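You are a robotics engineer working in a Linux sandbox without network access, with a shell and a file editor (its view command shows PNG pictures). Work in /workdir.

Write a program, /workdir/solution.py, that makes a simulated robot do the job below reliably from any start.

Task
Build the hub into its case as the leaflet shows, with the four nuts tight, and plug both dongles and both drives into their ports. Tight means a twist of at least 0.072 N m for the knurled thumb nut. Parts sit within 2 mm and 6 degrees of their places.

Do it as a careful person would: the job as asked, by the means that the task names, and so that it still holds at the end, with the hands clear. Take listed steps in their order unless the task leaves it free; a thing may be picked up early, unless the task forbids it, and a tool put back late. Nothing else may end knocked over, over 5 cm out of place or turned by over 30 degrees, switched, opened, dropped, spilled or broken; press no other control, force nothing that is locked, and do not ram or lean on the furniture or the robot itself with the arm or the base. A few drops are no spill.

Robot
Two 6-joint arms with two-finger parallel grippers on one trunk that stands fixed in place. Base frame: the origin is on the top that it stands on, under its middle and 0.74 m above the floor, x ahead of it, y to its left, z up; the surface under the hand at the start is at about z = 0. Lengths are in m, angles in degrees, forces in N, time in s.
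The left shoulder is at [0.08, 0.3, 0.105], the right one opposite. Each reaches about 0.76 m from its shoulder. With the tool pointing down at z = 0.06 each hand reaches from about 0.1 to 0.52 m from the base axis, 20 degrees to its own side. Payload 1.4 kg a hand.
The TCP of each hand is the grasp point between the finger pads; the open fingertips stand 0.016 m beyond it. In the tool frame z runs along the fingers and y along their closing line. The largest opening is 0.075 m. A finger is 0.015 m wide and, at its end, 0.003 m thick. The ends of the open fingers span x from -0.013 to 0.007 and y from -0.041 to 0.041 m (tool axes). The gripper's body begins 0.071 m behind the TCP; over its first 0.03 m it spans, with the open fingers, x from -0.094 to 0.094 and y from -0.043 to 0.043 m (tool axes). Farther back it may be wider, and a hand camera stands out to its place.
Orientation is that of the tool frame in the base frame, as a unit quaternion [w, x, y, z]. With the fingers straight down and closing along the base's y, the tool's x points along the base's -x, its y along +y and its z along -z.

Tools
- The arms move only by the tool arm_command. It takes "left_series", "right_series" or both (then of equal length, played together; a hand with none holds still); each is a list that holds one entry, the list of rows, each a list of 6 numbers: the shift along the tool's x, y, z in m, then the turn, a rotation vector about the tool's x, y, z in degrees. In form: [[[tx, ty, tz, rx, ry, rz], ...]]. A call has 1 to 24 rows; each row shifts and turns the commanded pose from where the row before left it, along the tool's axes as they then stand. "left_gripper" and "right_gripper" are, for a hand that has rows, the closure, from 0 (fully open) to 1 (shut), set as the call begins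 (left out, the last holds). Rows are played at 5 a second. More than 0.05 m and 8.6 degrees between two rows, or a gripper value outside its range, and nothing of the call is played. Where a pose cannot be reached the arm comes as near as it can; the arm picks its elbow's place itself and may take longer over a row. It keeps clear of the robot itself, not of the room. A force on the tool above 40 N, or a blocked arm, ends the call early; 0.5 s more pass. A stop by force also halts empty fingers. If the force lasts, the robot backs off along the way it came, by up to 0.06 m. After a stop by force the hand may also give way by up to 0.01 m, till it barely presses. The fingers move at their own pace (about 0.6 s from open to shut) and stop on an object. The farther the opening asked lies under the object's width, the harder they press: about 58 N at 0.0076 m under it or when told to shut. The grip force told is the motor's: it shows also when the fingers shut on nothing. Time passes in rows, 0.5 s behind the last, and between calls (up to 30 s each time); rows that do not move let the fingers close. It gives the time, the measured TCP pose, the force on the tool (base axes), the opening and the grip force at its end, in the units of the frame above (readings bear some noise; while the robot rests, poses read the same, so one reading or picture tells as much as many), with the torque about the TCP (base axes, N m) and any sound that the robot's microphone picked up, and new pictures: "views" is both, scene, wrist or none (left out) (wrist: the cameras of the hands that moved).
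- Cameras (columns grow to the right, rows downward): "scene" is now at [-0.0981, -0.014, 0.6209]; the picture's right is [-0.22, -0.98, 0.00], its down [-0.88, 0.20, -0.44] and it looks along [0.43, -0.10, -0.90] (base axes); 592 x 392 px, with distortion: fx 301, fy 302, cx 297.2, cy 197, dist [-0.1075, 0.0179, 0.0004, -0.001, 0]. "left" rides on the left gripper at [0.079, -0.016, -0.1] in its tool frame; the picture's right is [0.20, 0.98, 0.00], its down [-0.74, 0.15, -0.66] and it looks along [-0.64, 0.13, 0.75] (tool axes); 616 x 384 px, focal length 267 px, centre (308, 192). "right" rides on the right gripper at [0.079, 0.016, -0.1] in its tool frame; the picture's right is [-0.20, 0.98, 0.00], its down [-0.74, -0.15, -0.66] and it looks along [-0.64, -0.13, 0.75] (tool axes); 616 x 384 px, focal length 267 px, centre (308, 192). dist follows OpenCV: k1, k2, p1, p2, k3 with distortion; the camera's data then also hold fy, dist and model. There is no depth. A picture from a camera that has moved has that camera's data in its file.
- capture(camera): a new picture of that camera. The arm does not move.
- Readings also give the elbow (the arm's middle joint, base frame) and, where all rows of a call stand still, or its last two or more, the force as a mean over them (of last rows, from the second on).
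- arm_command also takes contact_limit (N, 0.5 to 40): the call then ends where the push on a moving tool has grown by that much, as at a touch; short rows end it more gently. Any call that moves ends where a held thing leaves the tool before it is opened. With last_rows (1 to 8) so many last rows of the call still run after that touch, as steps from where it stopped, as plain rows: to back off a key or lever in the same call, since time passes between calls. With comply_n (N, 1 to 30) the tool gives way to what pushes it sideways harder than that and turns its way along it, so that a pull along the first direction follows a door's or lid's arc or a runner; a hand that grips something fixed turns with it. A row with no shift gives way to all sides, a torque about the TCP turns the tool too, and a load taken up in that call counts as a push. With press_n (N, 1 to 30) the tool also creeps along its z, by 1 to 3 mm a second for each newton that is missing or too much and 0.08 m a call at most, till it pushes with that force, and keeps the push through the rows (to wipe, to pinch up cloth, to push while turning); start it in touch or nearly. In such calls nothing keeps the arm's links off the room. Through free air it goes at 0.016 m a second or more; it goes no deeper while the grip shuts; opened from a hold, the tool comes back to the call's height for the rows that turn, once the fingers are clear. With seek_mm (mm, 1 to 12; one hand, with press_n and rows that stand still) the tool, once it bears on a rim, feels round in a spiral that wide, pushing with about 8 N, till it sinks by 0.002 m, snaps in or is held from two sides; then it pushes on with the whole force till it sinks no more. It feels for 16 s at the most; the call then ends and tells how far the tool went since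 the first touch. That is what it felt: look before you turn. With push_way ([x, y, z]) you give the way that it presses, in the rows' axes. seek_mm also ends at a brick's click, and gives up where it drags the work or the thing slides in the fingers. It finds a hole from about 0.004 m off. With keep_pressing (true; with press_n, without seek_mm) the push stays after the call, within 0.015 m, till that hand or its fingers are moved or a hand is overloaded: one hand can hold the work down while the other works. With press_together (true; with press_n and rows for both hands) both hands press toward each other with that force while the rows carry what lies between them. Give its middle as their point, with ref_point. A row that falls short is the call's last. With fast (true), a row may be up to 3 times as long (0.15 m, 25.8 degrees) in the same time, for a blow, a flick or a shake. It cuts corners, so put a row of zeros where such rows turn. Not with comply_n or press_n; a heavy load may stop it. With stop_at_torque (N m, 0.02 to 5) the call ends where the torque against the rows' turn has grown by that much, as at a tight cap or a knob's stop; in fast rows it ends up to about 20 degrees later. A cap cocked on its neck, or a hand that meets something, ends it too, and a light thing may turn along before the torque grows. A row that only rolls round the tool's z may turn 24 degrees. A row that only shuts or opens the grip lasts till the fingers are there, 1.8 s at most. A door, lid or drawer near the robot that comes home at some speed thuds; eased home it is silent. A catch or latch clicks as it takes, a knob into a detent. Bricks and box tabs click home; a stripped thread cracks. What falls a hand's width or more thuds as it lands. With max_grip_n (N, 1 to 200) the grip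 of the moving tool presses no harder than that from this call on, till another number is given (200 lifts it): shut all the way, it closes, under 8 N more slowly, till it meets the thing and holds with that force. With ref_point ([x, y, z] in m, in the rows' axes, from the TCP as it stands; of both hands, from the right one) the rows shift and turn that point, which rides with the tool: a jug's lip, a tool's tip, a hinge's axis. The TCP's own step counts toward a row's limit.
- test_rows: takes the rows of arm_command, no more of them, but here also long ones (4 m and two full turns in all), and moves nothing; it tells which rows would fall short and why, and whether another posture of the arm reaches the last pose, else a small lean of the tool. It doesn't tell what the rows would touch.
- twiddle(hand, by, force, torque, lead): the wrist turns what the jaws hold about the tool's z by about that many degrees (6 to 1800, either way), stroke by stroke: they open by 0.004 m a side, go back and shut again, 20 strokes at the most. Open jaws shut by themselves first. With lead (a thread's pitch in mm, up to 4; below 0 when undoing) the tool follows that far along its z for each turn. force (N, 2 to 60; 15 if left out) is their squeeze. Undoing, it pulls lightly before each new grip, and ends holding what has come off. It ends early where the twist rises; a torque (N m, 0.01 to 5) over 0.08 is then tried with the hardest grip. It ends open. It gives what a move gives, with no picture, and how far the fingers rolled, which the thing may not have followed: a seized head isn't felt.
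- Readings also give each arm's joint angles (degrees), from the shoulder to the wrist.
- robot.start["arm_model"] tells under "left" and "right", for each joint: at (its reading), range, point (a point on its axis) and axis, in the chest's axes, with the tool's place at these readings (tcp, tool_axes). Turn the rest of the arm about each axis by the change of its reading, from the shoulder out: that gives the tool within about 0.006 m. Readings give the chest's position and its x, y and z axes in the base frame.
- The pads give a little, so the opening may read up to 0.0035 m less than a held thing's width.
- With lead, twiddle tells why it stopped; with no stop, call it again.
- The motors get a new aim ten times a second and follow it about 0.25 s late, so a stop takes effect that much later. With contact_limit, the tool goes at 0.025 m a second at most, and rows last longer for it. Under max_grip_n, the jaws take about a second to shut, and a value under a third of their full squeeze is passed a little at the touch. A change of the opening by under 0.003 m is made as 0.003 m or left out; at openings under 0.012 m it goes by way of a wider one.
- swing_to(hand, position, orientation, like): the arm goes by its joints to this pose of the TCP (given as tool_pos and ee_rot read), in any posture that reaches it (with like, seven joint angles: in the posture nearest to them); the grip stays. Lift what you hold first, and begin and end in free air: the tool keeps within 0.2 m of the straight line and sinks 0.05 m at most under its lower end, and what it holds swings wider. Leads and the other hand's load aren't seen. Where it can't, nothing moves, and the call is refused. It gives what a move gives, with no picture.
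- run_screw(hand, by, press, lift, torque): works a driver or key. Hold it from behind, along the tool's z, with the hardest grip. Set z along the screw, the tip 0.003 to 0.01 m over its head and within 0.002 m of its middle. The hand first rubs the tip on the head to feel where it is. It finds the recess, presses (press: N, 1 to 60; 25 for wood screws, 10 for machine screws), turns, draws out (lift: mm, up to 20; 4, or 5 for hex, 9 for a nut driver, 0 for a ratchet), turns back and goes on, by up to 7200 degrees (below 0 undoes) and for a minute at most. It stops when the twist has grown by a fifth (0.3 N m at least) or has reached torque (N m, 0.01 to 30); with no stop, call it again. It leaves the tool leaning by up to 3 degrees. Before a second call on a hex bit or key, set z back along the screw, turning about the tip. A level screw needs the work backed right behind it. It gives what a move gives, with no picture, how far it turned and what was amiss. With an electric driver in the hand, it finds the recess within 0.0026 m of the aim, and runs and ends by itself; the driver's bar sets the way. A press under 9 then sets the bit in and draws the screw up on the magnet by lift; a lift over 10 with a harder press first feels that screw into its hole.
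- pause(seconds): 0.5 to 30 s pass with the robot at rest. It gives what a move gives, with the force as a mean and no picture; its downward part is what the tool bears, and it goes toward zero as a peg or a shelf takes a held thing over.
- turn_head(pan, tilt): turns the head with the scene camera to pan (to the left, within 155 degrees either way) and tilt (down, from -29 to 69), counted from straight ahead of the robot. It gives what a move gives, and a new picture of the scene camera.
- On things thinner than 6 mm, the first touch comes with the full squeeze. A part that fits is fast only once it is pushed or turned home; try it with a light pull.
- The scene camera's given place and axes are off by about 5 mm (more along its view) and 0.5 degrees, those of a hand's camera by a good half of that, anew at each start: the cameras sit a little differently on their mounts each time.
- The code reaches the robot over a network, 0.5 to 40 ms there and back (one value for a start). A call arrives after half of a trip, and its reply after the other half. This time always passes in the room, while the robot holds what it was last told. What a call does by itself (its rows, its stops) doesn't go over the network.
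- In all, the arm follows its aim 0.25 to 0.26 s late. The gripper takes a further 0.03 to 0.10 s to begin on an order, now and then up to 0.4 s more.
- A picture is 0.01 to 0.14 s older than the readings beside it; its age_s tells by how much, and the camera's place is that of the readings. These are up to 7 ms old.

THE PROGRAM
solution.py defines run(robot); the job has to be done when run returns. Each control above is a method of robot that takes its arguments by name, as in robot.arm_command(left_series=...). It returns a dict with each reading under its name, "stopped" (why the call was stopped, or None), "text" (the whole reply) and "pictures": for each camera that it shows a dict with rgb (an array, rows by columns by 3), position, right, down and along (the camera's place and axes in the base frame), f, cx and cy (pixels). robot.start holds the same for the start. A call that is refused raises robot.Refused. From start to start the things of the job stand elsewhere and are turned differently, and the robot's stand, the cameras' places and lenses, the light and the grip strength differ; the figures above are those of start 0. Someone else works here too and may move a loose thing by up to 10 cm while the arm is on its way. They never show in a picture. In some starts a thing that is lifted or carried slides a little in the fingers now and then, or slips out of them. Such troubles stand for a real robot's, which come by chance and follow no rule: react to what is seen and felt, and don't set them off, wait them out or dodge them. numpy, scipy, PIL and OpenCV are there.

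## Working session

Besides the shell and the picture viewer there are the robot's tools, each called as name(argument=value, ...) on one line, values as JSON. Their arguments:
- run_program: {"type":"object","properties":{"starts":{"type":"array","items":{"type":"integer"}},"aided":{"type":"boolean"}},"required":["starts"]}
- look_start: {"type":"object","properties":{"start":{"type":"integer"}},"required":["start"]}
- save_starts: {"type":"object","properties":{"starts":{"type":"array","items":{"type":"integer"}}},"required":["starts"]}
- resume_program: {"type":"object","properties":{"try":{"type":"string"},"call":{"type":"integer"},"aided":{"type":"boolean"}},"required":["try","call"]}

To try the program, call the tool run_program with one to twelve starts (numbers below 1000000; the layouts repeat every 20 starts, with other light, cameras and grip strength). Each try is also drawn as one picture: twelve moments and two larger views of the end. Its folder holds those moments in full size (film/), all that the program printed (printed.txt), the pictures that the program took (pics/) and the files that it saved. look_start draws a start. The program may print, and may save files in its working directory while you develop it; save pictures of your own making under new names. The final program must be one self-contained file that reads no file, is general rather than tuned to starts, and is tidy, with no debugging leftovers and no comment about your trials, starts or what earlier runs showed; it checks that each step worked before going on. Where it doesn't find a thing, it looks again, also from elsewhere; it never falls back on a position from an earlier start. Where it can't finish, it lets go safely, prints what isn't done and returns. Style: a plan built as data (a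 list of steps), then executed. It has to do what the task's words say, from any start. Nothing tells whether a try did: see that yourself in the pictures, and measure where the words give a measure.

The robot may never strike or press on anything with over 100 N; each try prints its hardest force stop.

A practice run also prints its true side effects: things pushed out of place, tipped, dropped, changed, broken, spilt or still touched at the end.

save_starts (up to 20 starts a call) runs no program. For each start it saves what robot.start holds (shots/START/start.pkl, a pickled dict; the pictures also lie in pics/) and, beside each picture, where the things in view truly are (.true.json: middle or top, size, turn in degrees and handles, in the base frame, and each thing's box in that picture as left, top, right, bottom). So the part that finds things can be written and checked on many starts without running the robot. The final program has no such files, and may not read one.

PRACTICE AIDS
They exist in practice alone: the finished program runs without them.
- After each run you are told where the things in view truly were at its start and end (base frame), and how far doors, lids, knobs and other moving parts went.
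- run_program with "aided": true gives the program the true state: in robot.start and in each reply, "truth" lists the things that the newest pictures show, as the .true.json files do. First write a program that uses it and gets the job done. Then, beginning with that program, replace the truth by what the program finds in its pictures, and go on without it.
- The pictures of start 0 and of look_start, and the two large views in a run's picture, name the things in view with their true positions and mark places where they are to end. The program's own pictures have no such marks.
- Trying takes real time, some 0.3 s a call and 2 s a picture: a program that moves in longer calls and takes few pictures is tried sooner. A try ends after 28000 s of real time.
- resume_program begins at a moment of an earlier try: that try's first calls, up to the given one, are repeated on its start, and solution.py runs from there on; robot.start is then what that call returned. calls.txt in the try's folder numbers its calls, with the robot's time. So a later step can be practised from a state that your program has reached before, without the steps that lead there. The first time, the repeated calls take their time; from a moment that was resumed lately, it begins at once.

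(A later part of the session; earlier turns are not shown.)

```bash
cd /workdir && cat src/30_view.py src/65_find.py
```

```text
# ---------------------------------------------------------------- pictures


def tone(rgb):
    """Log brightness and two log colour ratios: their differences do not depend on the light."""
    logs = np.log(np.asarray(rgb, np.float32) + 12)
    return np.stack([logs.mean(-1), logs[..., 0] - logs[..., 1], logs[..., 2] - logs[..., 1]], -1)


GAMMA = 2.0
TONE_TRUST = 1 / np.array([0.3, 0.12, 0.12]) ** 2


class Outline:
    """Points on the visible edges of bodies, each with the change of tone expected across it."""

    def __init__(self, owner, points, along, contrast, side):
        self.owner, self.points, self.along, self.contrast, self.side = owner, points, along, contrast, side

    def pick(self, keep):
        return Outline(*(field[keep] for field in (self.owner, self.points, self.along, self.contrast, self.side)))


class View:
    """One picture, with the camera's pose in the world and (for a hand camera) on its tool."""

    def __init__(self, picture, pose=None, mount=None):
        self.rgb = np.asarray(picture['rgb'], np.float32)
        self.size = np.array(self.rgb.shape[1::-1])
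        self.focal = np.array([picture['f'], picture.get('fy', picture['f'])])
        self.centre = np.array([picture['cx'], picture['cy']]) - 0.5
        if np.any(picture.get('dist', 0)):
            lens = np.array([[self.focal[0], 0, self.centre[0]], [0, self.focal[1], self.centre[1]], [0, 0, 1]])
            self.rgb = cv2.undistort(self.rgb, lens, np.array(picture['dist'], float))
        axes = Rotation.from_matrix(np.c_[picture['right'], picture['down'], picture['along']]).as_matrix()
        self.given = frame(axes, 1000 * np.array(picture['position']))
        self.pose = self.given if pose is None else pose
        self.mount, self.placed, self.bodies = mount, False, []

    def relative(self, body):
        return inv(self.mount if body.held else self.pose) @ body.pose

    def pixels(self, points):
        return points[..., :2] / np.maximum(points[..., 2:], 1e-3) * self.focal + self.centre

    def rays(self, pixels):
        return np.concatenate([(pixels - self.centre) / self.focal, np.ones(pixels.shape[:-1] + (1,))], -1)

    def on_level(self, pixels, height):
        """Where the pixels' rays meet a level plane."""
        rays = self.rays(pixels) @ self.pose[:3, :3].T
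        return self.pose[:3, 3] + rays * (height - self.pose[2, 3]) / np.minimum(rays[..., 2:], -1e-6)

    def inside(self, pixels, margin=0):
        return np.all((pixels >= margin) & (pixels <= self.size - 1 - margin), axis=-1)

    def sample(self, pixels, image=None):
        pixels = pixels.astype(np.float32)
        image = self.rgb if image is None else image
        return cv2.remap(image, pixels[..., 0], pixels[..., 1], cv2.INTER_LINEAR, borderMode=cv2.BORDER_REPLICATE)

    def cast(self, bodies, pixels):
        """Depth, colour and index of the body that the model shows at each pixel."""
        depth, colour, owner = np.full(len(pixels), np.inf), np.zeros((len(pixels), 3)), np.full(len(pixels), -1)
        rays, (u, v) = self.rays(pixels), pixels.T.copy()
        for index, body in enumerate(bodies):
            pose = self.relative(body)
            origin = inv(pose)[:3, 3]
            for solid in body.solids:
                corners = apply(pose, solid.points)
                if corners[:, 2].max() < 1:
                    continue
                near = np.arange(len(pixels))
                if corners[:, 2].min() > 1:
                    spots = self.pixels(corners)
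                    (left, top), (right, bottom) = spots.min(0), spots.max(0)
                    near = np.flatnonzero((u >= left) & (u <= right) & (v >= top) & (v <= bottom))
                if len(near):
                    found, paint = solid.cast(origin, rays[near] @ pose[:3, :3])
                    nearer = found < depth[near]
                    near = near[nearer]
                    depth[near], colour[near], owner[near] = found[nearer], paint[nearer], index
        return depth, colour, owner

    def outline(self, bodies, wanted, spacing=3.0, gap=2.0):
        """The edges of the `wanted` bodies that should show clearly, given all `bodies`."""
        parts = []
        for index, body in enumerate(bodies):
            if body not in wanted:
                continue
            pose = self.relative(body)
            origin = inv(pose)[:3, 3]
            ends = []
            for solid in body.solids:
                if solid.sharp:
                    front = (solid.planes[:, :3] @ origin + solid.planes[:, 3] > 0)[solid.sides]
                    ends.append(solid.ends[(front[:, 0] != front[:, 1]) | (front.all(1) & solid.painted)])
            if not ends:
                continue
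            ends = np.concatenate(ends)
            along = ends[:, 1] - ends[:, 0]
            cuts = np.ceil(np.linalg.norm(along, axis=1) / 12).astype(int)
            edge = np.repeat(np.arange(len(ends)), cuts)
            along = along[edge] / cuts[edge, None]
            first = ends[edge, 0] + along * (np.arange(len(edge)) - (np.cumsum(cuts) - cuts)[edge])[:, None]
            a, b = apply(pose, first), apply(pose, first + along)
            length = np.linalg.norm(self.pixels(a) - self.pixels(b), axis=1)
            length *= (np.minimum(a[:, 2], b[:, 2]) > 15) & self.inside(self.pixels((a + b) / 2), -40)
            total = np.cumsum(length)
            marks = np.arange(spacing / 2, total[-1], spacing)
            edge = np.searchsorted(total, marks)
            points = first[edge] + along[edge] * (1 - (total[edge] - marks) / length[edge])[:, None]
            parts.append((np.full(len(edge), index), points, unit(along[edge])))
        if not parts:
            parts = [(np.zeros(0, int), np.zeros((0, 3)), np.zeros((0, 3)))]
        owner, points, along = (np.concatenate(field) for field in zip(*parts))
        line = Outline(owner, points, along, np.zeros((len(owner), 3)), np.ones(len(owner)))
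        spots, normals, placed = self.place(bodies, line)
        offsets = np.array([-gap, -0.3, 0.3, gap])
        probes = spots[:, None] + offsets[:, None] * normals[:, None]
        depth, colour, _ = self.cast(bodies, probes.reshape(-1, 2))
        depth, colour = depth.reshape(-1, 4) - placed[:, 2:], colour.reshape(-1, 4, 3)
        line.contrast = tone(colour[:, 2]) - tone(colour[:, 1])
        line.side = np.where(np.abs(depth[:, 1]) < np.abs(depth[:, 2]), 1.0, -1.0)
        seen = (depth[:, 1:3].min(1) > -1.5) & (np.abs(depth[:, 1:3]).min(1) < 2.5) & np.isfinite(depth).all(1)
        clean = np.all((colour[:, 0] == colour[:, 1]) & (colour[:, 2] == colour[:, 3]), axis=1)
        return line.pick(seen & clean & (line.contrast ** 2 @ TONE_TRUST > 1.35) & self.inside(spots, 3))

    def place(self, bodies, line):
        """Where the outline's points fall in the picture, the normals there, and the points in camera axes."""
        poses = np.array([self.relative(body) for body in bodies])[line.owner]
        points = np.einsum('nij,nj->ni', poses[:, :3, :3], line.points) + poses[:, :3, 3]
        spots = self.pixels(points)
        tangent = unit(self.pixels(points + 0.1 * np.einsum('nij,nj->ni', poses[:, :3, :3], line.along)) - spots)
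        return spots, tangent[:, ::-1] * (1, -1), points

    def edges(self, spots, normals, contrast, reach):
        """How far along each normal the expected edge lies, and how clear it is (0 to 1)."""
        if not len(spots):
            return np.zeros(0), np.zeros(0)
        steps = np.arange(-reach - 3, reach + 3.01, 0.5)
        probes = spots[:, None] + steps[:, None] * normals[:, None]
        aside = (normals[:, ::-1] * (0.7, -0.7))[:, None]
        profile = (self.sample(probes - aside) + self.sample(probes + aside)) / 2
        tones = tone(profile)
        change = tones[:, 8:-4] - tones[:, 4:-8]
        match = np.einsum('nsk,nk->ns', change, contrast * TONE_TRUST) / (contrast ** 2 @ TONE_TRUST)[:, None]
        peak = np.zeros(match.shape, bool)
        peak[:, 1:-1] = (match[:, 1:-1] >= match[:, :-2]) & (match[:, 1:-1] > match[:, 2:])
        merit = np.clip(match, 0, 0.6) * peak * np.exp(-0.5 * (steps[6:-6] / reach) ** 2)
        best, rows = merit.argmax(1), np.arange(len(spots))
        window = np.maximum(profile[rows[:, None], best[:, None] + np.arange(2, 11)], 0) ** GAMMA
        slope = np.einsum('nsk,nk->ns', np.diff(window, axis=1), window[:, -2] - window[:, 1])
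        slope = np.maximum(slope - 0.2 * slope.max(1, keepdims=True), 0) + 1e-9
        offset = steps[best + 6] + slope @ np.arange(-1.75, 2, 0.5) / slope.sum(1)
        clear = np.clip(match[rows, best] * peak[rows, best] / 0.3 - 0.4, 0, 1)
        return offset, clear * self.inside(spots + offset[:, None] * normals, 2)

    def agreement(self, spots, normals, contrast, blur):
        """How well the picture shows the expected edges at spots (trials by points), up to 1 for each."""
        tones = tone(cv2.GaussianBlur(self.rgb, (0, 0), blur))
        change = self.sample(spots + 1.7 * blur * normals, tones) - self.sample(spots - 1.7 * blur * normals, tones)
        match = np.einsum('tnk,nk->tn', change, contrast * TONE_TRUST) / (contrast ** 2 @ TONE_TRUST)
        return np.clip(match / 0.6, -0.3, 1) * self.inside(spots, 2)


class Fit:
    """Moves the view or bodies until the outlines of the `wanted` bodies lie on the edges in the picture.

    `free` maps each thing that may move to how far it may be off: six deviations along and about its own
    axes, or several mixtures of these as columns. `values` holds the moves found, in units of these deviations.
    """

    def __init__(self, view, bodies, wanted, free, reaches=(3, 2, 1.5), search=(), spacing=3.0, gap=1.5):
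        self.view, self.bodies, self.wanted, self.gap = view, bodies, wanted, gap
        self.poses = {thing: thing.pose for thing in free}
        self.roots = [spread if np.ndim(spread) == 2 else np.diag(spread)[:, np.flatnonzero(spread)] for spread in free.values()]
        self.values = np.zeros(sum(root.shape[1] for root in self.roots))
        if search:
            self.search(search)
        for reach in reaches:
            self.refine(reach, spacing)

    def put(self, values):
        first = 0
        for (thing, pose), root in zip(self.poses.items(), self.roots):
            thing.pose = pose @ twist(root @ values[first:first + root.shape[1]])
            first += root.shape[1]

    def undo(self):
        self.put(0 * self.values)

    def linearise(self, spacing):
        """The outline, its spots and normals in the picture, and how the spots move with the values."""
        line = self.view.outline(self.bodies, self.wanted, spacing, self.gap)
        spots, normals, _ = self.view.place(self.bodies, line)
        slopes = np.zeros((len(self.values),) + spots.shape)
        for k, nudge in enumerate(0.01 * np.eye(len(self.values))):
            self.put(self.values + nudge)
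            slopes[k] = (self.view.place(self.bodies, line)[0] - spots) / 0.01
        self.put(self.values)
        return line, spots, normals, slopes

    def search(self, blurs, trials=3000):
        """Tries many values, ever closer round the best ones, on ever sharper pictures."""
        line, spots, normals, slopes = self.linearise(2.0)
        if not len(spots):
            return
        some = slice(None, None, len(spots) // 150 + 1)
        spots, normals, contrast, slopes = spots[some], normals[some], line.contrast[some], slopes[:, some]
        effect, ways = np.linalg.eigh(np.einsum('ank,bnk->ab', slopes, slopes) / len(spots))
        dice, best, stride = np.random.default_rng(0), np.zeros((1, len(effect))), np.full(len(effect), 1.3)
        for blur in blurs:
            tried = best[dice.integers(len(best), size=trials)] + (dice.normal(size=(trials, len(effect))) * stride) @ ways.T
            tried = np.vstack([best, tried])
            score = self.view.agreement(spots + np.tensordot(tried, slopes, 1), normals, contrast, blur).mean(1)
            best = tried[np.argsort(0.004 * (tried ** 2).sum(1) - score)[:12]]
            stride = np.minimum(0.5, 0.6 * blur / np.sqrt(np.abs(effect) + 1e-9))
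        self.values = best[0]
        self.put(self.values)

    def refine(self, reach, spacing):
        line, spots, normals, slopes = self.linearise(spacing)
        offset, clear = self.view.edges(spots, normals, line.contrast, reach)
        slopes = np.einsum('ank,nk->na', slopes, normals)
        step = np.zeros(len(self.values))
        for scale in np.geomspace(reach, max(reach / 4, 0.45), 6):
            weight = clear / (1 + ((offset - slopes @ step) / scale) ** 2) ** 2 / 0.5 ** 2 * spacing / 3
            information = (slopes.T * weight) @ slopes + np.eye(len(step))
            step = np.linalg.solve(information, (slopes.T * weight) @ offset - self.values)
        self.values, self.covariance = self.values + step, np.linalg.inv(information)
        self.put(self.values)
        self.owner, self.good = line.owner, (np.abs(offset - slopes @ step) < 0.8) & (clear > 0.3)
        self.share = self.good.sum() / (len(self.good) + 3)


# ---------------------------------------------------------------- finding parts

AREA = np.array([(-260, -290), (165, 290)])     # where parts may lie


def along_axes(pose, spread):
    """Deviations along and about the axes in which the pose is given, for a Fit of the thing that has this pose."""
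    spread = spread if np.ndim(spread) == 2 else np.diag(spread)
    return np.kron(np.eye(2), pose[:3, :3].T) @ spread[:, spread.any(0)]


def oddness(change):
    """How clearly (0 to 1) a change of tone is more than grain or shadow."""
    scaled = change / (0.08, 0.06, 0.08)
    scaled[..., 0] = np.maximum(scaled[..., 0], -0.3 * scaled[..., 0])
    return np.clip(np.linalg.norm(scaled, axis=-1) - 1, 0, 1)


class Ground:
    """How a picture differs from the bare mat and table, where the known bodies leave these in view."""

    def __init__(self, view):
        self.view, self.bodies = view, view.bodies + [Body([box((-94, 10), (-50, 50), (-100, -58), BLACK)], held=True)]
        pixels = np.indices(view.size, dtype=float).T
        colours = view.cast(self.bodies, pixels[::2, ::2].reshape(-1, 2))[1].reshape(pixels[::2, ::2].shape[:2] + (3,))
        places, tones = view.on_level(pixels, 0)[..., :2], tone(view.rgb)
        within = np.all((places > AREA[0]) & (places < AREA[1]), axis=-1)
        self.bare, self.change, self.open = np.zeros_like(tones), np.zeros_like(tones), np.zeros(within.shape, np.float32)
        for colour in (GREEN, TABLE):
            mask = cv2.resize(np.uint8(np.all(colours == colour, axis=-1)), tuple(view.size), interpolation=cv2.INTER_NEAREST)
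            mask = within & (cv2.erode(mask, np.ones((3, 3))) > 0)
            if mask.sum() > 500:
                self.bare[mask], self.change[mask], self.open[mask] = tone(colour), tones[mask] - np.median(tones[mask], axis=0), 1
        # Shade is the median brightness nearby; covered pixels vote for black and white in turn, which cancels out.
        votes = np.where(self.open, np.clip(128 + 80 * self.change[..., 0], 0, 255), pixels.sum(-1) % 2 * 255)
        self.change[..., 0] -= self.open * (cv2.medianBlur(np.uint8(votes), 41) - 128.0) / 80

    def shows(self, colour, bare, change):
        return 2 / (2 + (bare + change - tone(colour)) ** 2 @ TONE_TRUST) * oddness(change)

    def suspects(self, kind):
        """Places with a patch of this kind's colour and about its size, the clearest first."""
        patches = np.uint8(self.shows(kind.colour, self.bare, self.change) > 0.5)
        _, labels, _, middles = cv2.connectedComponentsWithStats(cv2.dilate(patches, np.ones((3, 3))))
        places = self.view.on_level(middles, ground_at(self.view.on_level(middles, MAT))[:, None] + kind.heights[0])
        areas = np.bincount(labels.ravel(), patches.ravel()) * self.pixel_area(places)
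        return [places[k] for k in np.argsort(-areas) if 0.2 < areas[k] / kind.radius ** 2 < 4]

    def pixel_area(self, places):
        seen = apply(inv(self.view.pose), places)
        return seen[..., 2] ** 3 / np.linalg.norm(seen, axis=-1) / self.view.focal.prod()

    def likeness(self, part, offsets):
        """For each offset of the part, the area (mm2) over which the picture shows it, less that which speaks against it."""
        view, kind = self.view, part.kind
        middles = view.pixels(apply(inv(view.pose), part.pose[:3, 3] + np.vstack([np.zeros(3), offsets])))
        area = self.pixel_area(part.pose[:3, 3])
        step = (kind.radius + 4) / 14 / np.sqrt(area)
        pixels = middles[0] + step * np.transpose(grid(*[np.arange(-16, 17)] * 2))
        _, colours, owners = view.cast([part] + self.bodies, pixels)
        spots, covered = pixels + (middles[1:] - middles[0])[:, None], owners == 0
        bare, change = view.sample(spots, self.bare), view.sample(spots, self.change)
        shown = self.shows(np.where(covered[:, None], colours, kind.colour), bare, change)
        missing = oddness(tone(colours) - bare) * (1 - oddness(change))
        gains = np.where(covered, shown - missing, -shown * (shown > 0.5))
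        return (gains * (view.sample(spots, self.open) == 1) * view.inside(spots)).sum(1) * step ** 2 * area


def locate(view, part, spread, looks=None):
    """Corrects where a part lies, within deviations along and about the world's axes, in the best of its looks; gives the fit."""
    spread = np.multiply(spread, (1, 1, 1, 1, 1, not (part.kind.is_round and abs(part.pose[2, 2]) > 0.9)))
    bodies, usual, fits = view.bodies + [part] * (part not in view.bodies), part.solids, []
    for part.solids in [usual] + [solids for solids in looks or [] if solids is not usual]:
        fits.append(Fit(view, bodies, [part], {part: along_axes(part.pose, spread)}, search=(2, 1), spacing=1.5))
        fits[-1].undo()
    fit, part.solids = max(fits, key=lambda fit: fit.share), usual
    fit.put(fit.values * (fit.share >= 0.4))
    return fit


def identify(views, kind, place):
    """The part of this kind that rests near the place as the views show it, if there is one."""
    grounds, found = [Ground(view) for view in views], []
    offsets = triple(*grid(*[np.linspace(-1, 1, 13) * max(6, kind.radius / 2)] * 2), 0)
    for rest, height in zip(kind.rests, kind.heights):
        yaws = [0] if kind.is_round and rest % 180 == 0 else YAWS[:12] if kind.flips else YAWS
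        parts = [Part(kind, shift(*place[:2], ground_at(place) + height) @ spin(z=yaw) @ spin(x=rest)) for yaw in yaws]
        scores = np.mean([[ground.likeness(part, offsets) for part in parts] for ground in grounds], 0) / kind.radius ** 2
        which, offset = np.unravel_index(scores.argmax(), scores.shape)
        part = parts[which]
        part.pose = frame(pos=offsets[offset]) @ part.pose
        shares = sorted(locate(view, part, (1, 1, 0, 0, 0, 6)).share for view in views)
        found.append((scores.max(), np.mean(shares[-2:]), part))
    say('   identify', kind.name, place, *[f'| {lean_of(p.pose):.0f} {a:.2f} {b:.2f} {p.pose[:2, 3]} {heading(p.pose[:3, 0]):.0f}' for a, b, p in found])
    score, share, part = max(found, key=lambda trial: trial[0] + trial[1])
    return part if score > 0.15 and share > 0.35 else None


class Finder(Bench):
    """Keeps track of the loose parts, and looks for those that are missing."""

    def __init__(self, robot):
        super().__init__(robot)
        self.missing = [(kind, None) for kind in 4 * (LONG, NUT)]   # with the place where each was last known to be

    def lose(self, part, place):
        self.loose = [other for other in self.loose if other is not part]
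        self.missing.append((part.kind, place))

    def search(self):
        """Looks over the bench till all missing parts are found, first where they were last."""
        spots = triple(*grid(*(np.arange(low, high, 20) for low, high in (AREA + ((40, 20), (0, 0))).T)), MAT)
        interest = 1 + sum(30 * np.exp(-(np.linalg.norm(spots - place, axis=1) / 90) ** 2) for _, place in self.missing if place is not None)
        checked = []
        for view in self.tour(spots, interest * np.ones(len(spots)), 22 if self.missing else 0, lowest=75):
            ground = Ground(view)
            for kind in dict(self.missing):
                for place in ground.suspects(kind):
                    known = [part.pose[:3, 3] for part in self.loose if part.kind is kind] + checked
                    near = np.linalg.norm(place - view.pose[:3, 3]) < 320
                    if near and kind in dict(self.missing) and all(np.linalg.norm(place - other) > 9 for other in known):
                        checked.append(place)
                        self.inspect(kind, place)
            if not self.missing:
                return

    def inspect(self, kind, place):
        """Takes a close look from three sides at what may be a missing part."""
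        part = identify(list(self.tour(place[None], np.ones(1), 3)), kind, place)
        if part and all(np.linalg.norm((part.pose - other.pose)[:3, 3]) > 6 for other in self.loose):
            self.loose.append(part)
            del self.missing[[missed for missed, _ in self.missing].index(kind)]

    def find(self, kind):
        """The loose parts of this kind, those that stand upright first."""
        if not any(part.kind is kind for part in self.loose):
            self.search()
        parts = [part for part in self.loose if part.kind is kind]
        if not parts:
            raise Trouble(f'the {kind.name} is not to be found')
        return sorted(parts, key=lambda part: tumbles(part.pose))
```

```bash
cd /workdir && cat src/40_arm.py src/50_bench.py
```

```text
# ---------------------------------------------------------------- the arms

FINGER = np.array([[5.51, -0.05, 14.74], [5.84, 2.75, 15.34], [-5.05, 0, 14.92], [-4, 2, 13.5], [7.37, 0.04, 0.27],
                   [6.07, 7.63, -12.47], [-27.69, 0.68, -9.97], [-23.23, 1.76, -9.16], [-17.54, 0, 1.23],
                   [7.09, 2.94, -48.03], [6.24, 23.02, -49.59], [-62.79, 2.95, -49.22], [-62, 10, -50]])
TIP = np.array([0, 0, 15.2])        # the point between the fingertips
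OPEN = 75.0
LEEWAY = 1.5                        # kept from the joints' limits
FINGERS = {s: [Solid(FINGER[:9] * (1, s, 1), BLACK), Solid(FINGER[[4, 5, 6, 7, 9, 10, 11, 12]] * (1, s, 1), BLACK),
               box((-60, 9), (-12 * s, 28 * s), (-80, -46), BLACK, sharp=False)] for s in SIGNS}
FINGER_POINTS = np.vstack([FINGERS[1][0].dotted(2), FINGERS[1][1].dotted(5)])
PALM_POINTS = np.vstack([triple(*grid(np.linspace(-94, 94, 20), np.linspace(-43, 43, 10), -71)),
                         triple(*grid((-94, 104), np.linspace(-43, 43, 6), (-85, -100, -125))),
                         [(x, y, z) for x, y in ring(60, count=12) for z in (-130, -165, -200)]])
BULGES = np.array([(-30, 0, -80, 147), (60, 0, -100, 109), (-60, 0, 20, 147)])     # points on the hand, and the room they need


def fingers(width):
    return [Body(FINGERS[s], shift(y=s * width / 2), held=True) for s in SIGNS]


def hand_points(width):
    """Points on the hand in the tool frame, to check where it has room."""
    finger = FINGER_POINTS + (0, width / 2, 0)
    return np.vstack([finger, finger * (1, -1, 1), PALM_POINTS])


def attitude(yaw, tilt):
    """The tool's turn with level jaws: its camera looks along `yaw`, and its fingers lean that way by `tilt`."""
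    return spin(z=yaw) @ spin(y=180 - np.asarray(tilt))


class Chain:
    """An arm's six joints as the robot describes them, in its base frame."""

    def __init__(self, start, side):
        model, chest = start['arm_model'][side], np.array(start['chest position'])
        self.real = np.flatnonzero(np.any(model['axis'], axis=1))
        self.at, self.range, points, axes = (np.array(model[key], float)[self.real] for key in ('at', 'range', 'point', 'axis'))
        self.points, self.axes = 1000 * (points + chest), unit(axes)
        self.tool = frame(Rotation.from_matrix(np.transpose(model['tool_axes'])).as_matrix(), 1000 * (model['tcp'] + chest))
        self.wrist = self.points[5] + self.axes[5] * ((self.points[4] - self.points[5]) @ self.axes[5])
        self.screws = np.zeros((6, 4, 4))
        self.screws[:, :3, :3] = np.cross(np.eye(3), self.axes[:, None])
        self.screws[:, :3, 3] = np.cross(self.points, self.axes)

    def joint(self, index, change):
        change, screw = np.radians(change)[..., None, None], self.screws[index]
        return np.eye(4) + np.sin(change) * screw + (1 - np.cos(change)) * (screw @ screw)

    def links(self, joints):
        return list(itertools.accumulate((self.joint(k, joints[..., k] - self.at[k]) for k in range(6)), np.matmul))

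    def pose(self, joints):
        return self.links(joints)[5] @ self.tool

    def solve(self, poses):
        """The joint angles for tool poses, elbow up. Beyond its reach the elbow's angle runs out of range."""
        (foot, shoulder, elbow, cuff), (upright, across, _, _, side, roll) = self.points[:4], self.axes
        moved = poses @ inv(self.tool)
        swing = angle_about(upright, self.wrist - foot, apply(moved, self.wrist) - foot)
        moved = self.joint(0, -swing) @ moved
        pointing = moved[..., :3, :3] @ roll
        way = np.sign(across @ np.cross(side, roll))
        wave = way * np.degrees(np.arcsin(np.clip(pointing @ across, -1, 1)) - np.arcsin(roll @ across))
        waved = self.joint(4, wave)[..., :3, :3]
        pitch = angle_about(across, waved @ roll, pointing)
        pitched = self.joint(3, pitch)[..., :3, :3]
        rolled = angle_about(roll, side, np.swapaxes(pitched @ waved, -1, -2) @ moved[..., :3, :3] @ side)
        span = apply(moved, self.wrist) - pitched @ (self.wrist - cuff) - shoulder
        upper, fore = elbow - shoulder, cuff - elbow
        cosine = ((span ** 2).sum(-1) - upper @ upper - fore @ fore) / (2 * np.sqrt((upper @ upper) * (fore @ fore)))
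        bend = np.degrees(np.arccos(np.clip(cosine, -1, 1))) - angle_about(across, upper, fore)
        lift = angle_about(across, upper + self.joint(2, bend)[..., :3, :3] @ fore, span)
        return self.at + np.stack([swing, lift, bend - 100 * np.maximum(cosine - 1, 0), pitch - lift - bend, wave, rolled], -1)

    def torques(self, joints, force):
        """The torques (N m) on the joints from the arm's own weight, and from a force on the fingertips."""
        links = self.links(joints)
        points = np.array([apply(link, point) for link, point in zip(links, self.points)])
        axes = np.array([link[:3, :3] @ axis for link, axis in zip(links, self.axes)])
        centres = np.vstack([(points[:4] + points[1:5]) / 2, points[5], apply(links[5] @ self.tool, (10, 0, -95))])
        carried = np.triu(np.tile((0, 1.5, 1.0, 0.47, 0.4, 0.75), (6, 1)))
        levers = np.array([carried @ centres - carried.sum(1)[:, None] * points, apply(links[5] @ self.tool, TIP) - points])
        return (np.cross(levers, np.array([-9.81 * UP, force])[:, None]) * axes).sum(-1) / 1000


class Arm:
    """An arm whose true pose is kept from its readings and from errors that are learnt from its pictures."""

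    # The errors: pose of the foot, joint offsets, sag for each N m, pose of the tool, and passing joint errors.
    FOOT, OFFSET, SAG, TOOL, PASSING = slice(0, 6), slice(6, 12), slice(12, 18), slice(18, 24), slice(24, 30)
    USUAL = np.r_[0, 0, 0, 0, -0.8, 0, np.zeros(6), 0, 0.05, 0, 0.45, 0.6, 0, np.zeros(12)]
    SPREAD = np.r_[12, 12, 6, 0.6, 0.6, 1, 1, 1.2, 1, 3, 2.5, 4, 0, 0.05, 0.08, 0.15, 0.2, 0,
                   0.7, 0.7, 0.7, 0.2, 0.2, 0.2, 0.06, 0.03, 0.03, 0.05, 0.05, 0.05]
    PLAY = np.array([0.12, 0, 0, 0, 0.05, 0.04])
    GIVE = np.degrees(1 / np.array([80, 80, 80, 10, 10, 10]))   # of each joint's motor, for each N m
    PICTURE_NOISE = np.diag([0.15, 0.15, 0.15, 0.05, 0.05, 0.05]) ** 2

    def __init__(self, robot, side, base):
        self.robot, self.side, self.base = robot, side, base
        self.sign = 1 if side == 'left' else -1
        self.chain = Chain(robot.start, side)
        self.errors, self.doubt = self.USUAL.copy(), np.diag(self.SPREAD ** 2)
        self.joints, self.slack, self.load, self.parked, self.heard = self.chain.at, np.zeros(6), None, False, ''
        self.take(robot.start)
        self.restart()
        self.mount = inv(self.read) @ View(robot.start['pictures'][side]).given

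    def take(self, reply):
        w, x, y, z = reply[f'{self.side}_ee_rot']
        self.read = frame(Rotation.from_quat([x, y, z, w]).as_matrix(), 1000 * np.array(reply[f'{self.side}_tool_pos']))
        self.width, self.squeeze = 1000 * reply[f'{self.side}_grip_width'], reply[f'{self.side}_finger_force']
        self.force, self.torque = (self.base[:3, :3] @ reply[f'{self.side}_wrist_{name}'] for name in ('force', 'torque'))
        joints = self.chain.solve(self.read)
        change, self.joints = joints - self.joints, joints
        self.slack = np.clip(self.slack - change, -self.PLAY, self.PLAY)
        kept = np.ones(len(self.errors))
        kept[self.PASSING] = np.exp(-np.abs(change) / 0.5)
        self.errors = self.errors * kept
        self.doubt = self.doubt * np.outer(kept, kept) + np.diag((1 - kept ** 2) * self.SPREAD ** 2)
        return reply

    def torques(self, joints):
        return self.chain.torques(joints, -self.push @ self.base[:3, :3])

    def misreading(self, joints, errors):
        """The true pose is the first of these poses, times the read one, times the second."""
        bent = joints + self.slack + errors[..., self.OFFSET] + errors[..., self.PASSING] + errors[..., self.SAG] * self.torques(joints).sum(0)
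        foot = frame(pos=self.chain.points[0])
        return (self.base @ foot @ twist(errors[..., self.FOOT]) @ inv(foot),
                inv(self.chain.pose(joints)) @ self.chain.pose(bent) @ twist(errors[..., self.TOOL]))

    @property
    def pose(self):
        before, after = self.misreading(self.joints, self.errors)
        return before @ self.read @ after

    @property
    def foot(self):
        return apply(self.base, self.chain.points[0])

    def command_for(self, pose):
        """What to ask of the robot so that the tool comes to this pose and exerts its `push` there."""
        joints = self.joints_for(pose)
        for _ in range(2):
            before, after = self.misreading(joints, self.errors)
            reading = inv(before) @ pose @ inv(after)
            joints = self.chain.solve(reading)
        return self.chain.pose(joints - self.GIVE * self.torques(joints)[1])

    def joints_for(self, poses):
        before, _ = self.misreading(self.joints, self.errors)
        bent = self.errors[self.OFFSET] + self.errors[self.SAG] * self.torques(self.joints).sum(0)
        return self.chain.solve(inv(before) @ poses @ inv(twist(self.errors[self.TOOL]))) - bent

    def between(self, goal, shares):
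        """Poses on the way to the goal: the fingertips go round the arm's foot, and the hand turns as the joints would turn it."""
        ends = np.array([self.pose, goal])
        first, last = self.joints_for(ends)
        turned = self.chain.pose(first + np.outer(shares, last - first))
        fixes = twist_of(inv(self.base @ turned[[0, -1]]) @ ends)
        turned = self.base @ turned @ twist(fixes[0] + np.outer(shares, fixes[1] - fixes[0]))
        tips = apply(ends, TIP) - self.foot
        first, last = np.c_[heading(tips), np.linalg.norm(tips[:, :2], axis=1), tips[:, 2]]
        angles, radii, heights = (first + np.outer(shares, last - first)).T
        return frame(turned[:, :3, :3], self.foot + (spin(z=angles) @ shift(radii, 0, heights))[:, :3, 3]) @ frame(pos=-TIP)

    def eased(self, poses):
        """The poses, leant outward about the fingertips as far as the arm needs to reach them."""
        poses, tips = poses.copy(), apply(poses, TIP)
        step = frame(turn(1.5 * unit(np.cross(tips - self.foot, UP))), tips) @ frame(pos=-tips)
        for _ in range(40):
            short = self.leeway(poses)[:, 2:4].min(1) < LEEWAY
            if not short.any():
                break
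            poses[short] = step[short] @ poses[short]
        return poses

    def leeway(self, poses):
        """How far each joint stays from its limits at these poses and, last, the hand from the arm's own shoulder."""
        joints = self.joints_for(poses)
        limits = np.minimum(joints - self.chain.range[:, 0] - (0, 0, 12, 0, 8, 0), self.chain.range[:, 1] - joints - (0, 0, 15, 0, 8, 0))
        away = apply(poses, BULGES[:, :3]) - self.foot
        away[..., 2] = np.maximum(away[..., 2] - 36, 0)
        return np.c_[limits, (np.linalg.norm(away, axis=-1) - BULGES[:, 3]).min(-1) / 2]

    def camera_spread(self):
        """How far the camera may be off (the root of its covariance), and how the errors go with that."""
        before, after = self.misreading(self.joints, self.errors + 0.01 * np.eye(len(self.errors)))
        slopes = twist_of(inv(self.pose @ self.mount) @ before @ self.read @ after @ self.mount) / 0.01
        spread = np.linalg.cholesky(slopes.T @ self.doubt @ slopes + self.PICTURE_NOISE)
        return spread, self.doubt @ slopes @ np.linalg.inv(spread).T

    def learn(self, fit):
        """Takes in a fit in which this arm's view was the first free thing."""
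        gain = self.camera_spread()[1]
        self.errors = self.errors + gain @ fit.values[:6]
        self.doubt = self.doubt - gain @ (np.eye(6) - fit.covariance[:6, :6]) @ gain.T

    def unsettle(self, distance, strained=False):
        """Allows for the board having slid that far, and for the arm being bent by a push."""
        self.doubt[self.FOOT, self.FOOT] += np.diag([distance, distance, 0, 0, 0, distance / 5]) ** 2
        self.doubt[self.PASSING, self.PASSING] += strained * np.diag([0.15, 0.15, 0.15, 0.4, 0.4, 0.4]) ** 2

    def capture(self):
        return View(self.robot.capture(camera=self.side)['pictures'][self.side], self.pose @ self.mount, self.mount)

    def find_mount(self):
        """Finds where the camera sits on the hand from the outlines of the fingers at three openings."""
        backdrop = Body([box((-900, 100), (-900, 900), (60, 61), TABLE, sharp=False)])
        spread = (2, 2, 4, 0.2, 0.2, 0.2)
        for width, reaches in ((OPEN, (14, 9, 5, 3, 2)), (12, (4, 3, 2)), (40, (3, 2))):
            self.grip(width)
            view, pair = self.capture(), [Body(finger.solids, finger.pose) for finger in fingers(self.width)]
            view.pose = self.mount
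            fit = Fit(view, pair + [backdrop], pair, {view: spread}, reaches, gap=2)
            self.mount, spread = view.pose, fit.roots[0] @ np.linalg.cholesky(fit.covariance)

    def play(self, rows, width=None):
        request = {f'{self.side}_series': [(np.array(rows) * (0.001, 0.001, 0.001, 1, 1, 1)).tolist()]}
        if width is not None:
            request[f'{self.side}_gripper'] = float(np.clip(1 - width / OPEN, 0, 1))
        reply = self.take(self.robot.arm_command(**request))
        self.heard += str(reply.get('heard', ''))
        for row in rows:
            self.command = self.command @ twist(row)
        cut_short = reply['stopped'] or any('reach' in key or 'would meet' in key for key in reply)
        if cut_short:
            self.restart()
        if self.has_lost_load:
            raise Trouble(f'the {self.load.kind.name} has slipped out of the fingers')
        if cut_short:
            raise Trouble(f'the {self.side} arm did not get through')

    @property
    def has_lost_load(self):
        return self.load is not None and self.squeeze < 4

    def restart(self):
        """Counts further moves from where the hand is."""
        self.command, self.trim, self.push = self.read, np.zeros(3), np.zeros(3)

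    def follow(self, poses, pace=25.0, width=None):
        """Moves through the poses, by `pace` in a row at most and in the steps of 0.1 mm that the robot takes."""
        rows, command = [], self.command
        for pose in poses:
            wanted = self.command_for(frame(pos=self.trim) @ pose)
            change = twist_of(inv(command) @ wanted)
            for left in range(int(max(np.linalg.norm(change[:3]) / pace, np.linalg.norm(change[3:]) / 8)) + 1, 0, -1):
                rows.append(np.round(twist_of(inv(command) @ wanted) / left, 1))
                command = command @ twist(rows[-1])
        for first in range(0, len(rows), 24):
            self.play(rows[first:first + 24], width)

    def miss(self, goal):
        """How far the fingertips are from where the goal puts them."""
        return apply(goal, TIP) - apply(self.pose, TIP)

    def approach(self, goal, back, across=0.45, tries=4):
        """Comes to the goal from `back` till it ends in line with it: coming the same way, the joints lag the same."""
        way = unit(back)
        for gain in (0.9, 0.7, 0.5, 0.5, 0.5)[:tries]:
            self.follow([frame(pos=back) @ goal] * 2 + [goal] * 2, pace=2.5)
            miss = self.miss(goal)
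            along = miss @ way
            if np.linalg.norm(miss - along * way) < across and abs(along) < 2:
                return
            self.trim = self.trim + gain * (miss - np.clip(along, -0.8, 0.8) * way)

    def settle(self, goal, within=0.7):
        """Goes to a pose nearby and shakes the friction out of the joints, so that the hand does not jump later."""
        for _ in range(3):
            self.follow([goal, *shift(z=[2.6, -2.2, 1.8, -1.4, 1, -0.6, 0.3, 0]) @ goal], pace=5)
            miss = self.miss(goal)
            self.trim = self.trim + 0.8 * miss
            if np.linalg.norm(miss) < within:
                return

    def press(self, goal, force):
        """Makes for the goal, and pushes with the force (N, world axes) besides."""
        self.push = force
        self.follow([goal] * 2, pace=2.5)

    def relax(self):
        self.press(self.pose, np.zeros(3))

    def grip(self, width):
        self.play([np.zeros(6)], width)


# ---------------------------------------------------------------- the bench


class Terrain:
    """The height of what stands on the bench, on a 1 mm grid, with everything widened by a margin."""

    CORNER, SIZE = np.array([-450, -650]), np.array([800, 1300])

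    def __init__(self, bodies, margin):
        self.heights = np.zeros(self.SIZE[::-1], np.float32)
        pieces = [apply(body.pose, solid.points) for body in bodies for solid in body.solids]
        for points in sorted(pieces, key=lambda points: points[:, 2].max()):
            outline = cv2.convexHull(np.round(8 * (points[:, :2] - self.CORNER)).astype(np.int32))
            cv2.fillConvexPoly(self.heights, outline, points[:, 2].max(), shift=3)
            cv2.polylines(self.heights, [outline], True, points[:, 2].max(), round(2 * margin), shift=3)
        leaflet = 1.37 * (np.arange(self.SIZE[0]) + self.CORNER[0] - BOARD[0] - 10 + margin)
        np.maximum(self.heights, leaflet.astype(np.float32), out=self.heights)

    def room(self, poses, points):
        """For each pose, how high the lowest of the points stays above what is under it."""
        if len(poses) > 200:
            return np.concatenate([self.room(some, points) for some in np.array_split(poses, len(poses) // 100)])
        placed = apply(poses, points)
        cells = np.clip(placed[..., :2] - self.CORNER + 0.5, 0, self.SIZE - 1).astype(int)
        return (placed[..., 2] - self.heights[cells[..., 1], cells[..., 0]]).min(-1)


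def ground_at(point):
    return np.where(np.all(np.abs(point[..., :2]) < BOARD, axis=-1), MAT, 0.0)


class Bench:
    """What is known of the board, the parts and the arms; it looks, and moves the arms through free air."""

    def __init__(self, robot):
        self.robot = robot
        self.table = Body([box((-2000, 2000), (-2000, 2000), (-9, 0), TABLE, sharp=False)])
        self.board, self.case = make_board(), make_case()
        self.loose = [Part(kind, pose) for kind, pose in STANDS]
        self.attempted, self.failed = None, []      # the tool's latest goal, and those at which something went wrong
        self.dice = np.random.default_rng(1)
        base = self.find_base(robot.start['pictures']['scene'])
        self.arms = [Arm(robot, side, base) for side in ('left', 'right')]
        self.plates = Body([box((15, 106), (195 * b, 410 * b), (0, 4), BLACK, sharp=False) for b in SIGNS], base)

    def find_base(self, picture):
        """Where the robot stands in the world frame, from the green mat in the scene camera's picture."""
        view = View(picture)
        tones = tone(cv2.GaussianBlur(view.rgb, (0, 0), 1))
        count, labels, stats, _ = cv2.connectedComponentsWithStats(np.uint8((tones[..., 1] < -0.15) & (tones[..., 2] < -0.05)))
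        if count < 2:
            raise Trouble('the board is not in view')
        pixels = np.argwhere(labels == 1 + stats[1:, cv2.CC_STAT_AREA].argmax())[:, ::-1]
        middle, sides, angle = cv2.minAreaRect(view.on_level(pixels, MAT)[:, :2].astype(np.float32))
        board = shift(*middle) @ spin(z=(angle + 45) % 90 - 45)
        view.pose = inv(board) @ view.given
        fit = Fit(view, [self.table, self.board, self.case], [self.board, self.case], {view: (5, 5, 8, 0.4, 0.4, 1)}, (6, 4, 3, 2), gap=1)
        if fit.share < 0.25:
            raise Trouble('the board is not in view')
        base = view.pose @ inv(view.given)
        level = spin(z=heading(base[:3, 0]))
        return frame(level[:3, :3], -apply(level, inv(base)[:3, 3]) * (1, 1, 0))

    def other(self, arm):
        return self.arms[arm is self.arms[0]]

    def bodies(self, arm):
        return [self.table, self.plates, self.board, self.case] + self.loose + fingers(arm.width) + [arm.load] * bool(arm.load)

    def terrain(self, margin, without=None, mast=58):
        """The kit, the robot's mast, and room for whatever lies on the table further out."""
        mast = Body([prism(ring(mast, count=12), 0, 900, BLACK)], self.arms[0].base)
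        aside = Body([box((-200, 300), (b * near, b * 700), (0, height), TABLE) for b in SIGNS for near, height in ((295, 65), (460, 145))])
        return Terrain([self.plates, self.board, self.case, mast, aside] + [part for part in self.loose if part is not without], margin)

    def look(self, arm, strained=False):
        """Takes a picture with the hand's camera, and corrects by it where the case is and, unless it is strained, the arm."""
        view = arm.capture()
        view.bodies = self.bodies(arm)
        marks = [self.board, self.case] + [part for part in self.loose if part.kind not in (NUT, LONG, HUB)]
        for slid in (1.5 * strained, 6, 25):
            before = arm.doubt.copy()
            arm.unsettle(slid, strained)
            spread = arm.camera_spread()[0]
            sharp = np.linalg.norm(spread.T * (1, 1, 1, 3, 3, 3)) < 2.5
            self.case.pose = CASE
            fit = Fit(view, view.bodies, marks, {view: spread, self.case: (0.4, 0.4, 0, 0, 0, 0.7)}, search=() if sharp else (4, 2, 1))
            view.placed = fit.share > 0.4
            if view.placed and not strained:
                arm.learn(fit)
                break
            arm.doubt = before
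            if view.placed:
                break
            fit.undo()
            if len(fit.good) < 250:
                break
        return view

    def travel(self, arm, goal, width=None):
        """Takes the hand up, over all that is in its way, and down to the goal. The other hand makes way."""
        if not self.other(arm).parked:
            self.park(self.other(arm))
        arm.parked, self.attempted = False, goal
        self.fly(arm, goal, width)

    def park(self, arm):
        self.fly(arm, frame(pos=arm.foot * (1, 1, 0)) @ spin(z=20 * arm.sign) @ shift(250, 0, 190) @ attitude(0, 25))
        arm.parked = True

    def route(self, arm, goal, points):
        """Poses that lead over all that is in the way; if the mast is, they swing out from it."""
        terrain = self.terrain(8, mast=46)
        count = int(max(np.linalg.norm(arm.miss(goal)) / 20, np.abs(arm.joints_for(goal) - arm.joints).max() / 6)) + 2
        for detour in (0, 3, 6):
            swing = np.pad(np.full(count, 20.0 * detour), detour, 'linear_ramp')
            poses = shift(x=swing) @ arm.between(goal, np.pad(np.linspace(0, 1, count), detour, 'edge'))
            for _ in range(2):
                heights = apply(poses, TIP)[:, 2]
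                wanted = heights + np.maximum(0, 8 - terrain.room(poses, points))
                wanted = np.max([wanted, np.r_[wanted[1:], 0], np.r_[0, wanted[:-1]]], 0)
                wanted = np.minimum(np.maximum.accumulate(wanted), np.maximum.accumulate(wanted[::-1])[::-1])
                if wanted.max() > 250:
                    break
                poses = arm.eased(shift(z=wanted - heights) @ poses)
            else:
                return [poses[0], *poses, poses[-1], goal]
        raise Trouble('there is no way for the hand')

    def fly(self, arm, goal, width=None):
        points = hand_points(max(arm.width, width or 0))
        if arm.load:
            points = np.vstack([points, apply(arm.load.pose, arm.load.kind.points)])
        arm.follow(self.route(arm, goal, points), width=width)
        off = twist_of(inv(arm.read) @ arm.command)
        if np.linalg.norm(off[:3]) > 5 or np.linalg.norm(off[3:]) > 1.2:
            arm.restart()

    def viewpoints(self, arm, spots, lowest):
        """Poses over the bench that the arm can take, how well each shows each of the spots, and from what direction."""
        x, y, z, yaw, tilt, roll = self.dice.uniform((-230, -300, lowest, -180, -40, -20), (170, 300, 135, 180, 20, 20), (4000, 6)).T
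        poses = shift(x, y, z) @ attitude(yaw, tilt) @ spin(x=roll) @ frame(pos=-TIP)
        poses = poses[arm.leeway(poses).min(1) > 6]
        poses = poses[self.terrain(25).room(poses, hand_points(0)[::5]) > 25]
        cameras = poses @ arm.mount
        seen, lines = apply(inv(cameras), spots), unit(cameras[:, None, :3, 3] - spots)
        across, down = np.moveaxis(seen[..., :2] / np.maximum(seen[..., 2:], 1), -1, 0)
        free = (np.abs(across) < 1.05) & (np.abs(down) < 0.65) & (np.abs(across) > 0.8 * down + 0.25)
        nearness = np.interp(np.linalg.norm(seen, axis=-1), (120, 240, 380), (1, 0.7, 0))
        return poses, free * np.clip((lines[..., 2] - 0.45) / 0.3, 0, 1) * nearness, lines

    def tour(self, spots, interest, count, lowest=50):
        """Views from one place after another, each of which shows much of the spots, and from a new side."""
        options = {arm: self.viewpoints(arm, spots, lowest) for arm in self.arms}
        for _ in range(count):
            gains = {arm: worth @ interest * (0.6 if arm.parked else 1) for arm, (_, worth, _) in options.items()}
            arm = max(gains, key=lambda arm: gains[arm].max())
            pose, shown, line = (field[gains[arm].argmax()].copy() for field in options[arm])
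            for _, worth, lines in options.values():
                worth *= 1 - np.minimum(shown / 0.6, 1) * (0.75 + 0.24 * np.exp(4 * ((lines * line).sum(-1) - 1)))
            self.travel(arm, pose, width=0)
            yield self.look(arm)

    def get_bearings(self, arm):
        """Learns the arm's errors from the board's middle, seen from several sides."""
        arm.find_mount()
        poses, worth, _ = self.viewpoints(arm, triple(*grid(np.linspace(-60, 60, 4), np.linspace(-140, 140, 7), 20)), 105)
        worth, joints, placed = worth.mean(1), arm.joints_for(poses), 0
        for _ in range(7):
            best = worth.argmax()
            self.travel(arm, poses[best], width=0)
            placed += self.look(arm).placed
            if placed == 4:
                return
            worth *= np.clip(np.linalg.norm((joints - joints[best]) / (40, 60, 60, 40, 40, 120), axis=1), 0, 1)
        raise Trouble(f'the {arm.side} hand does not find the board')
```

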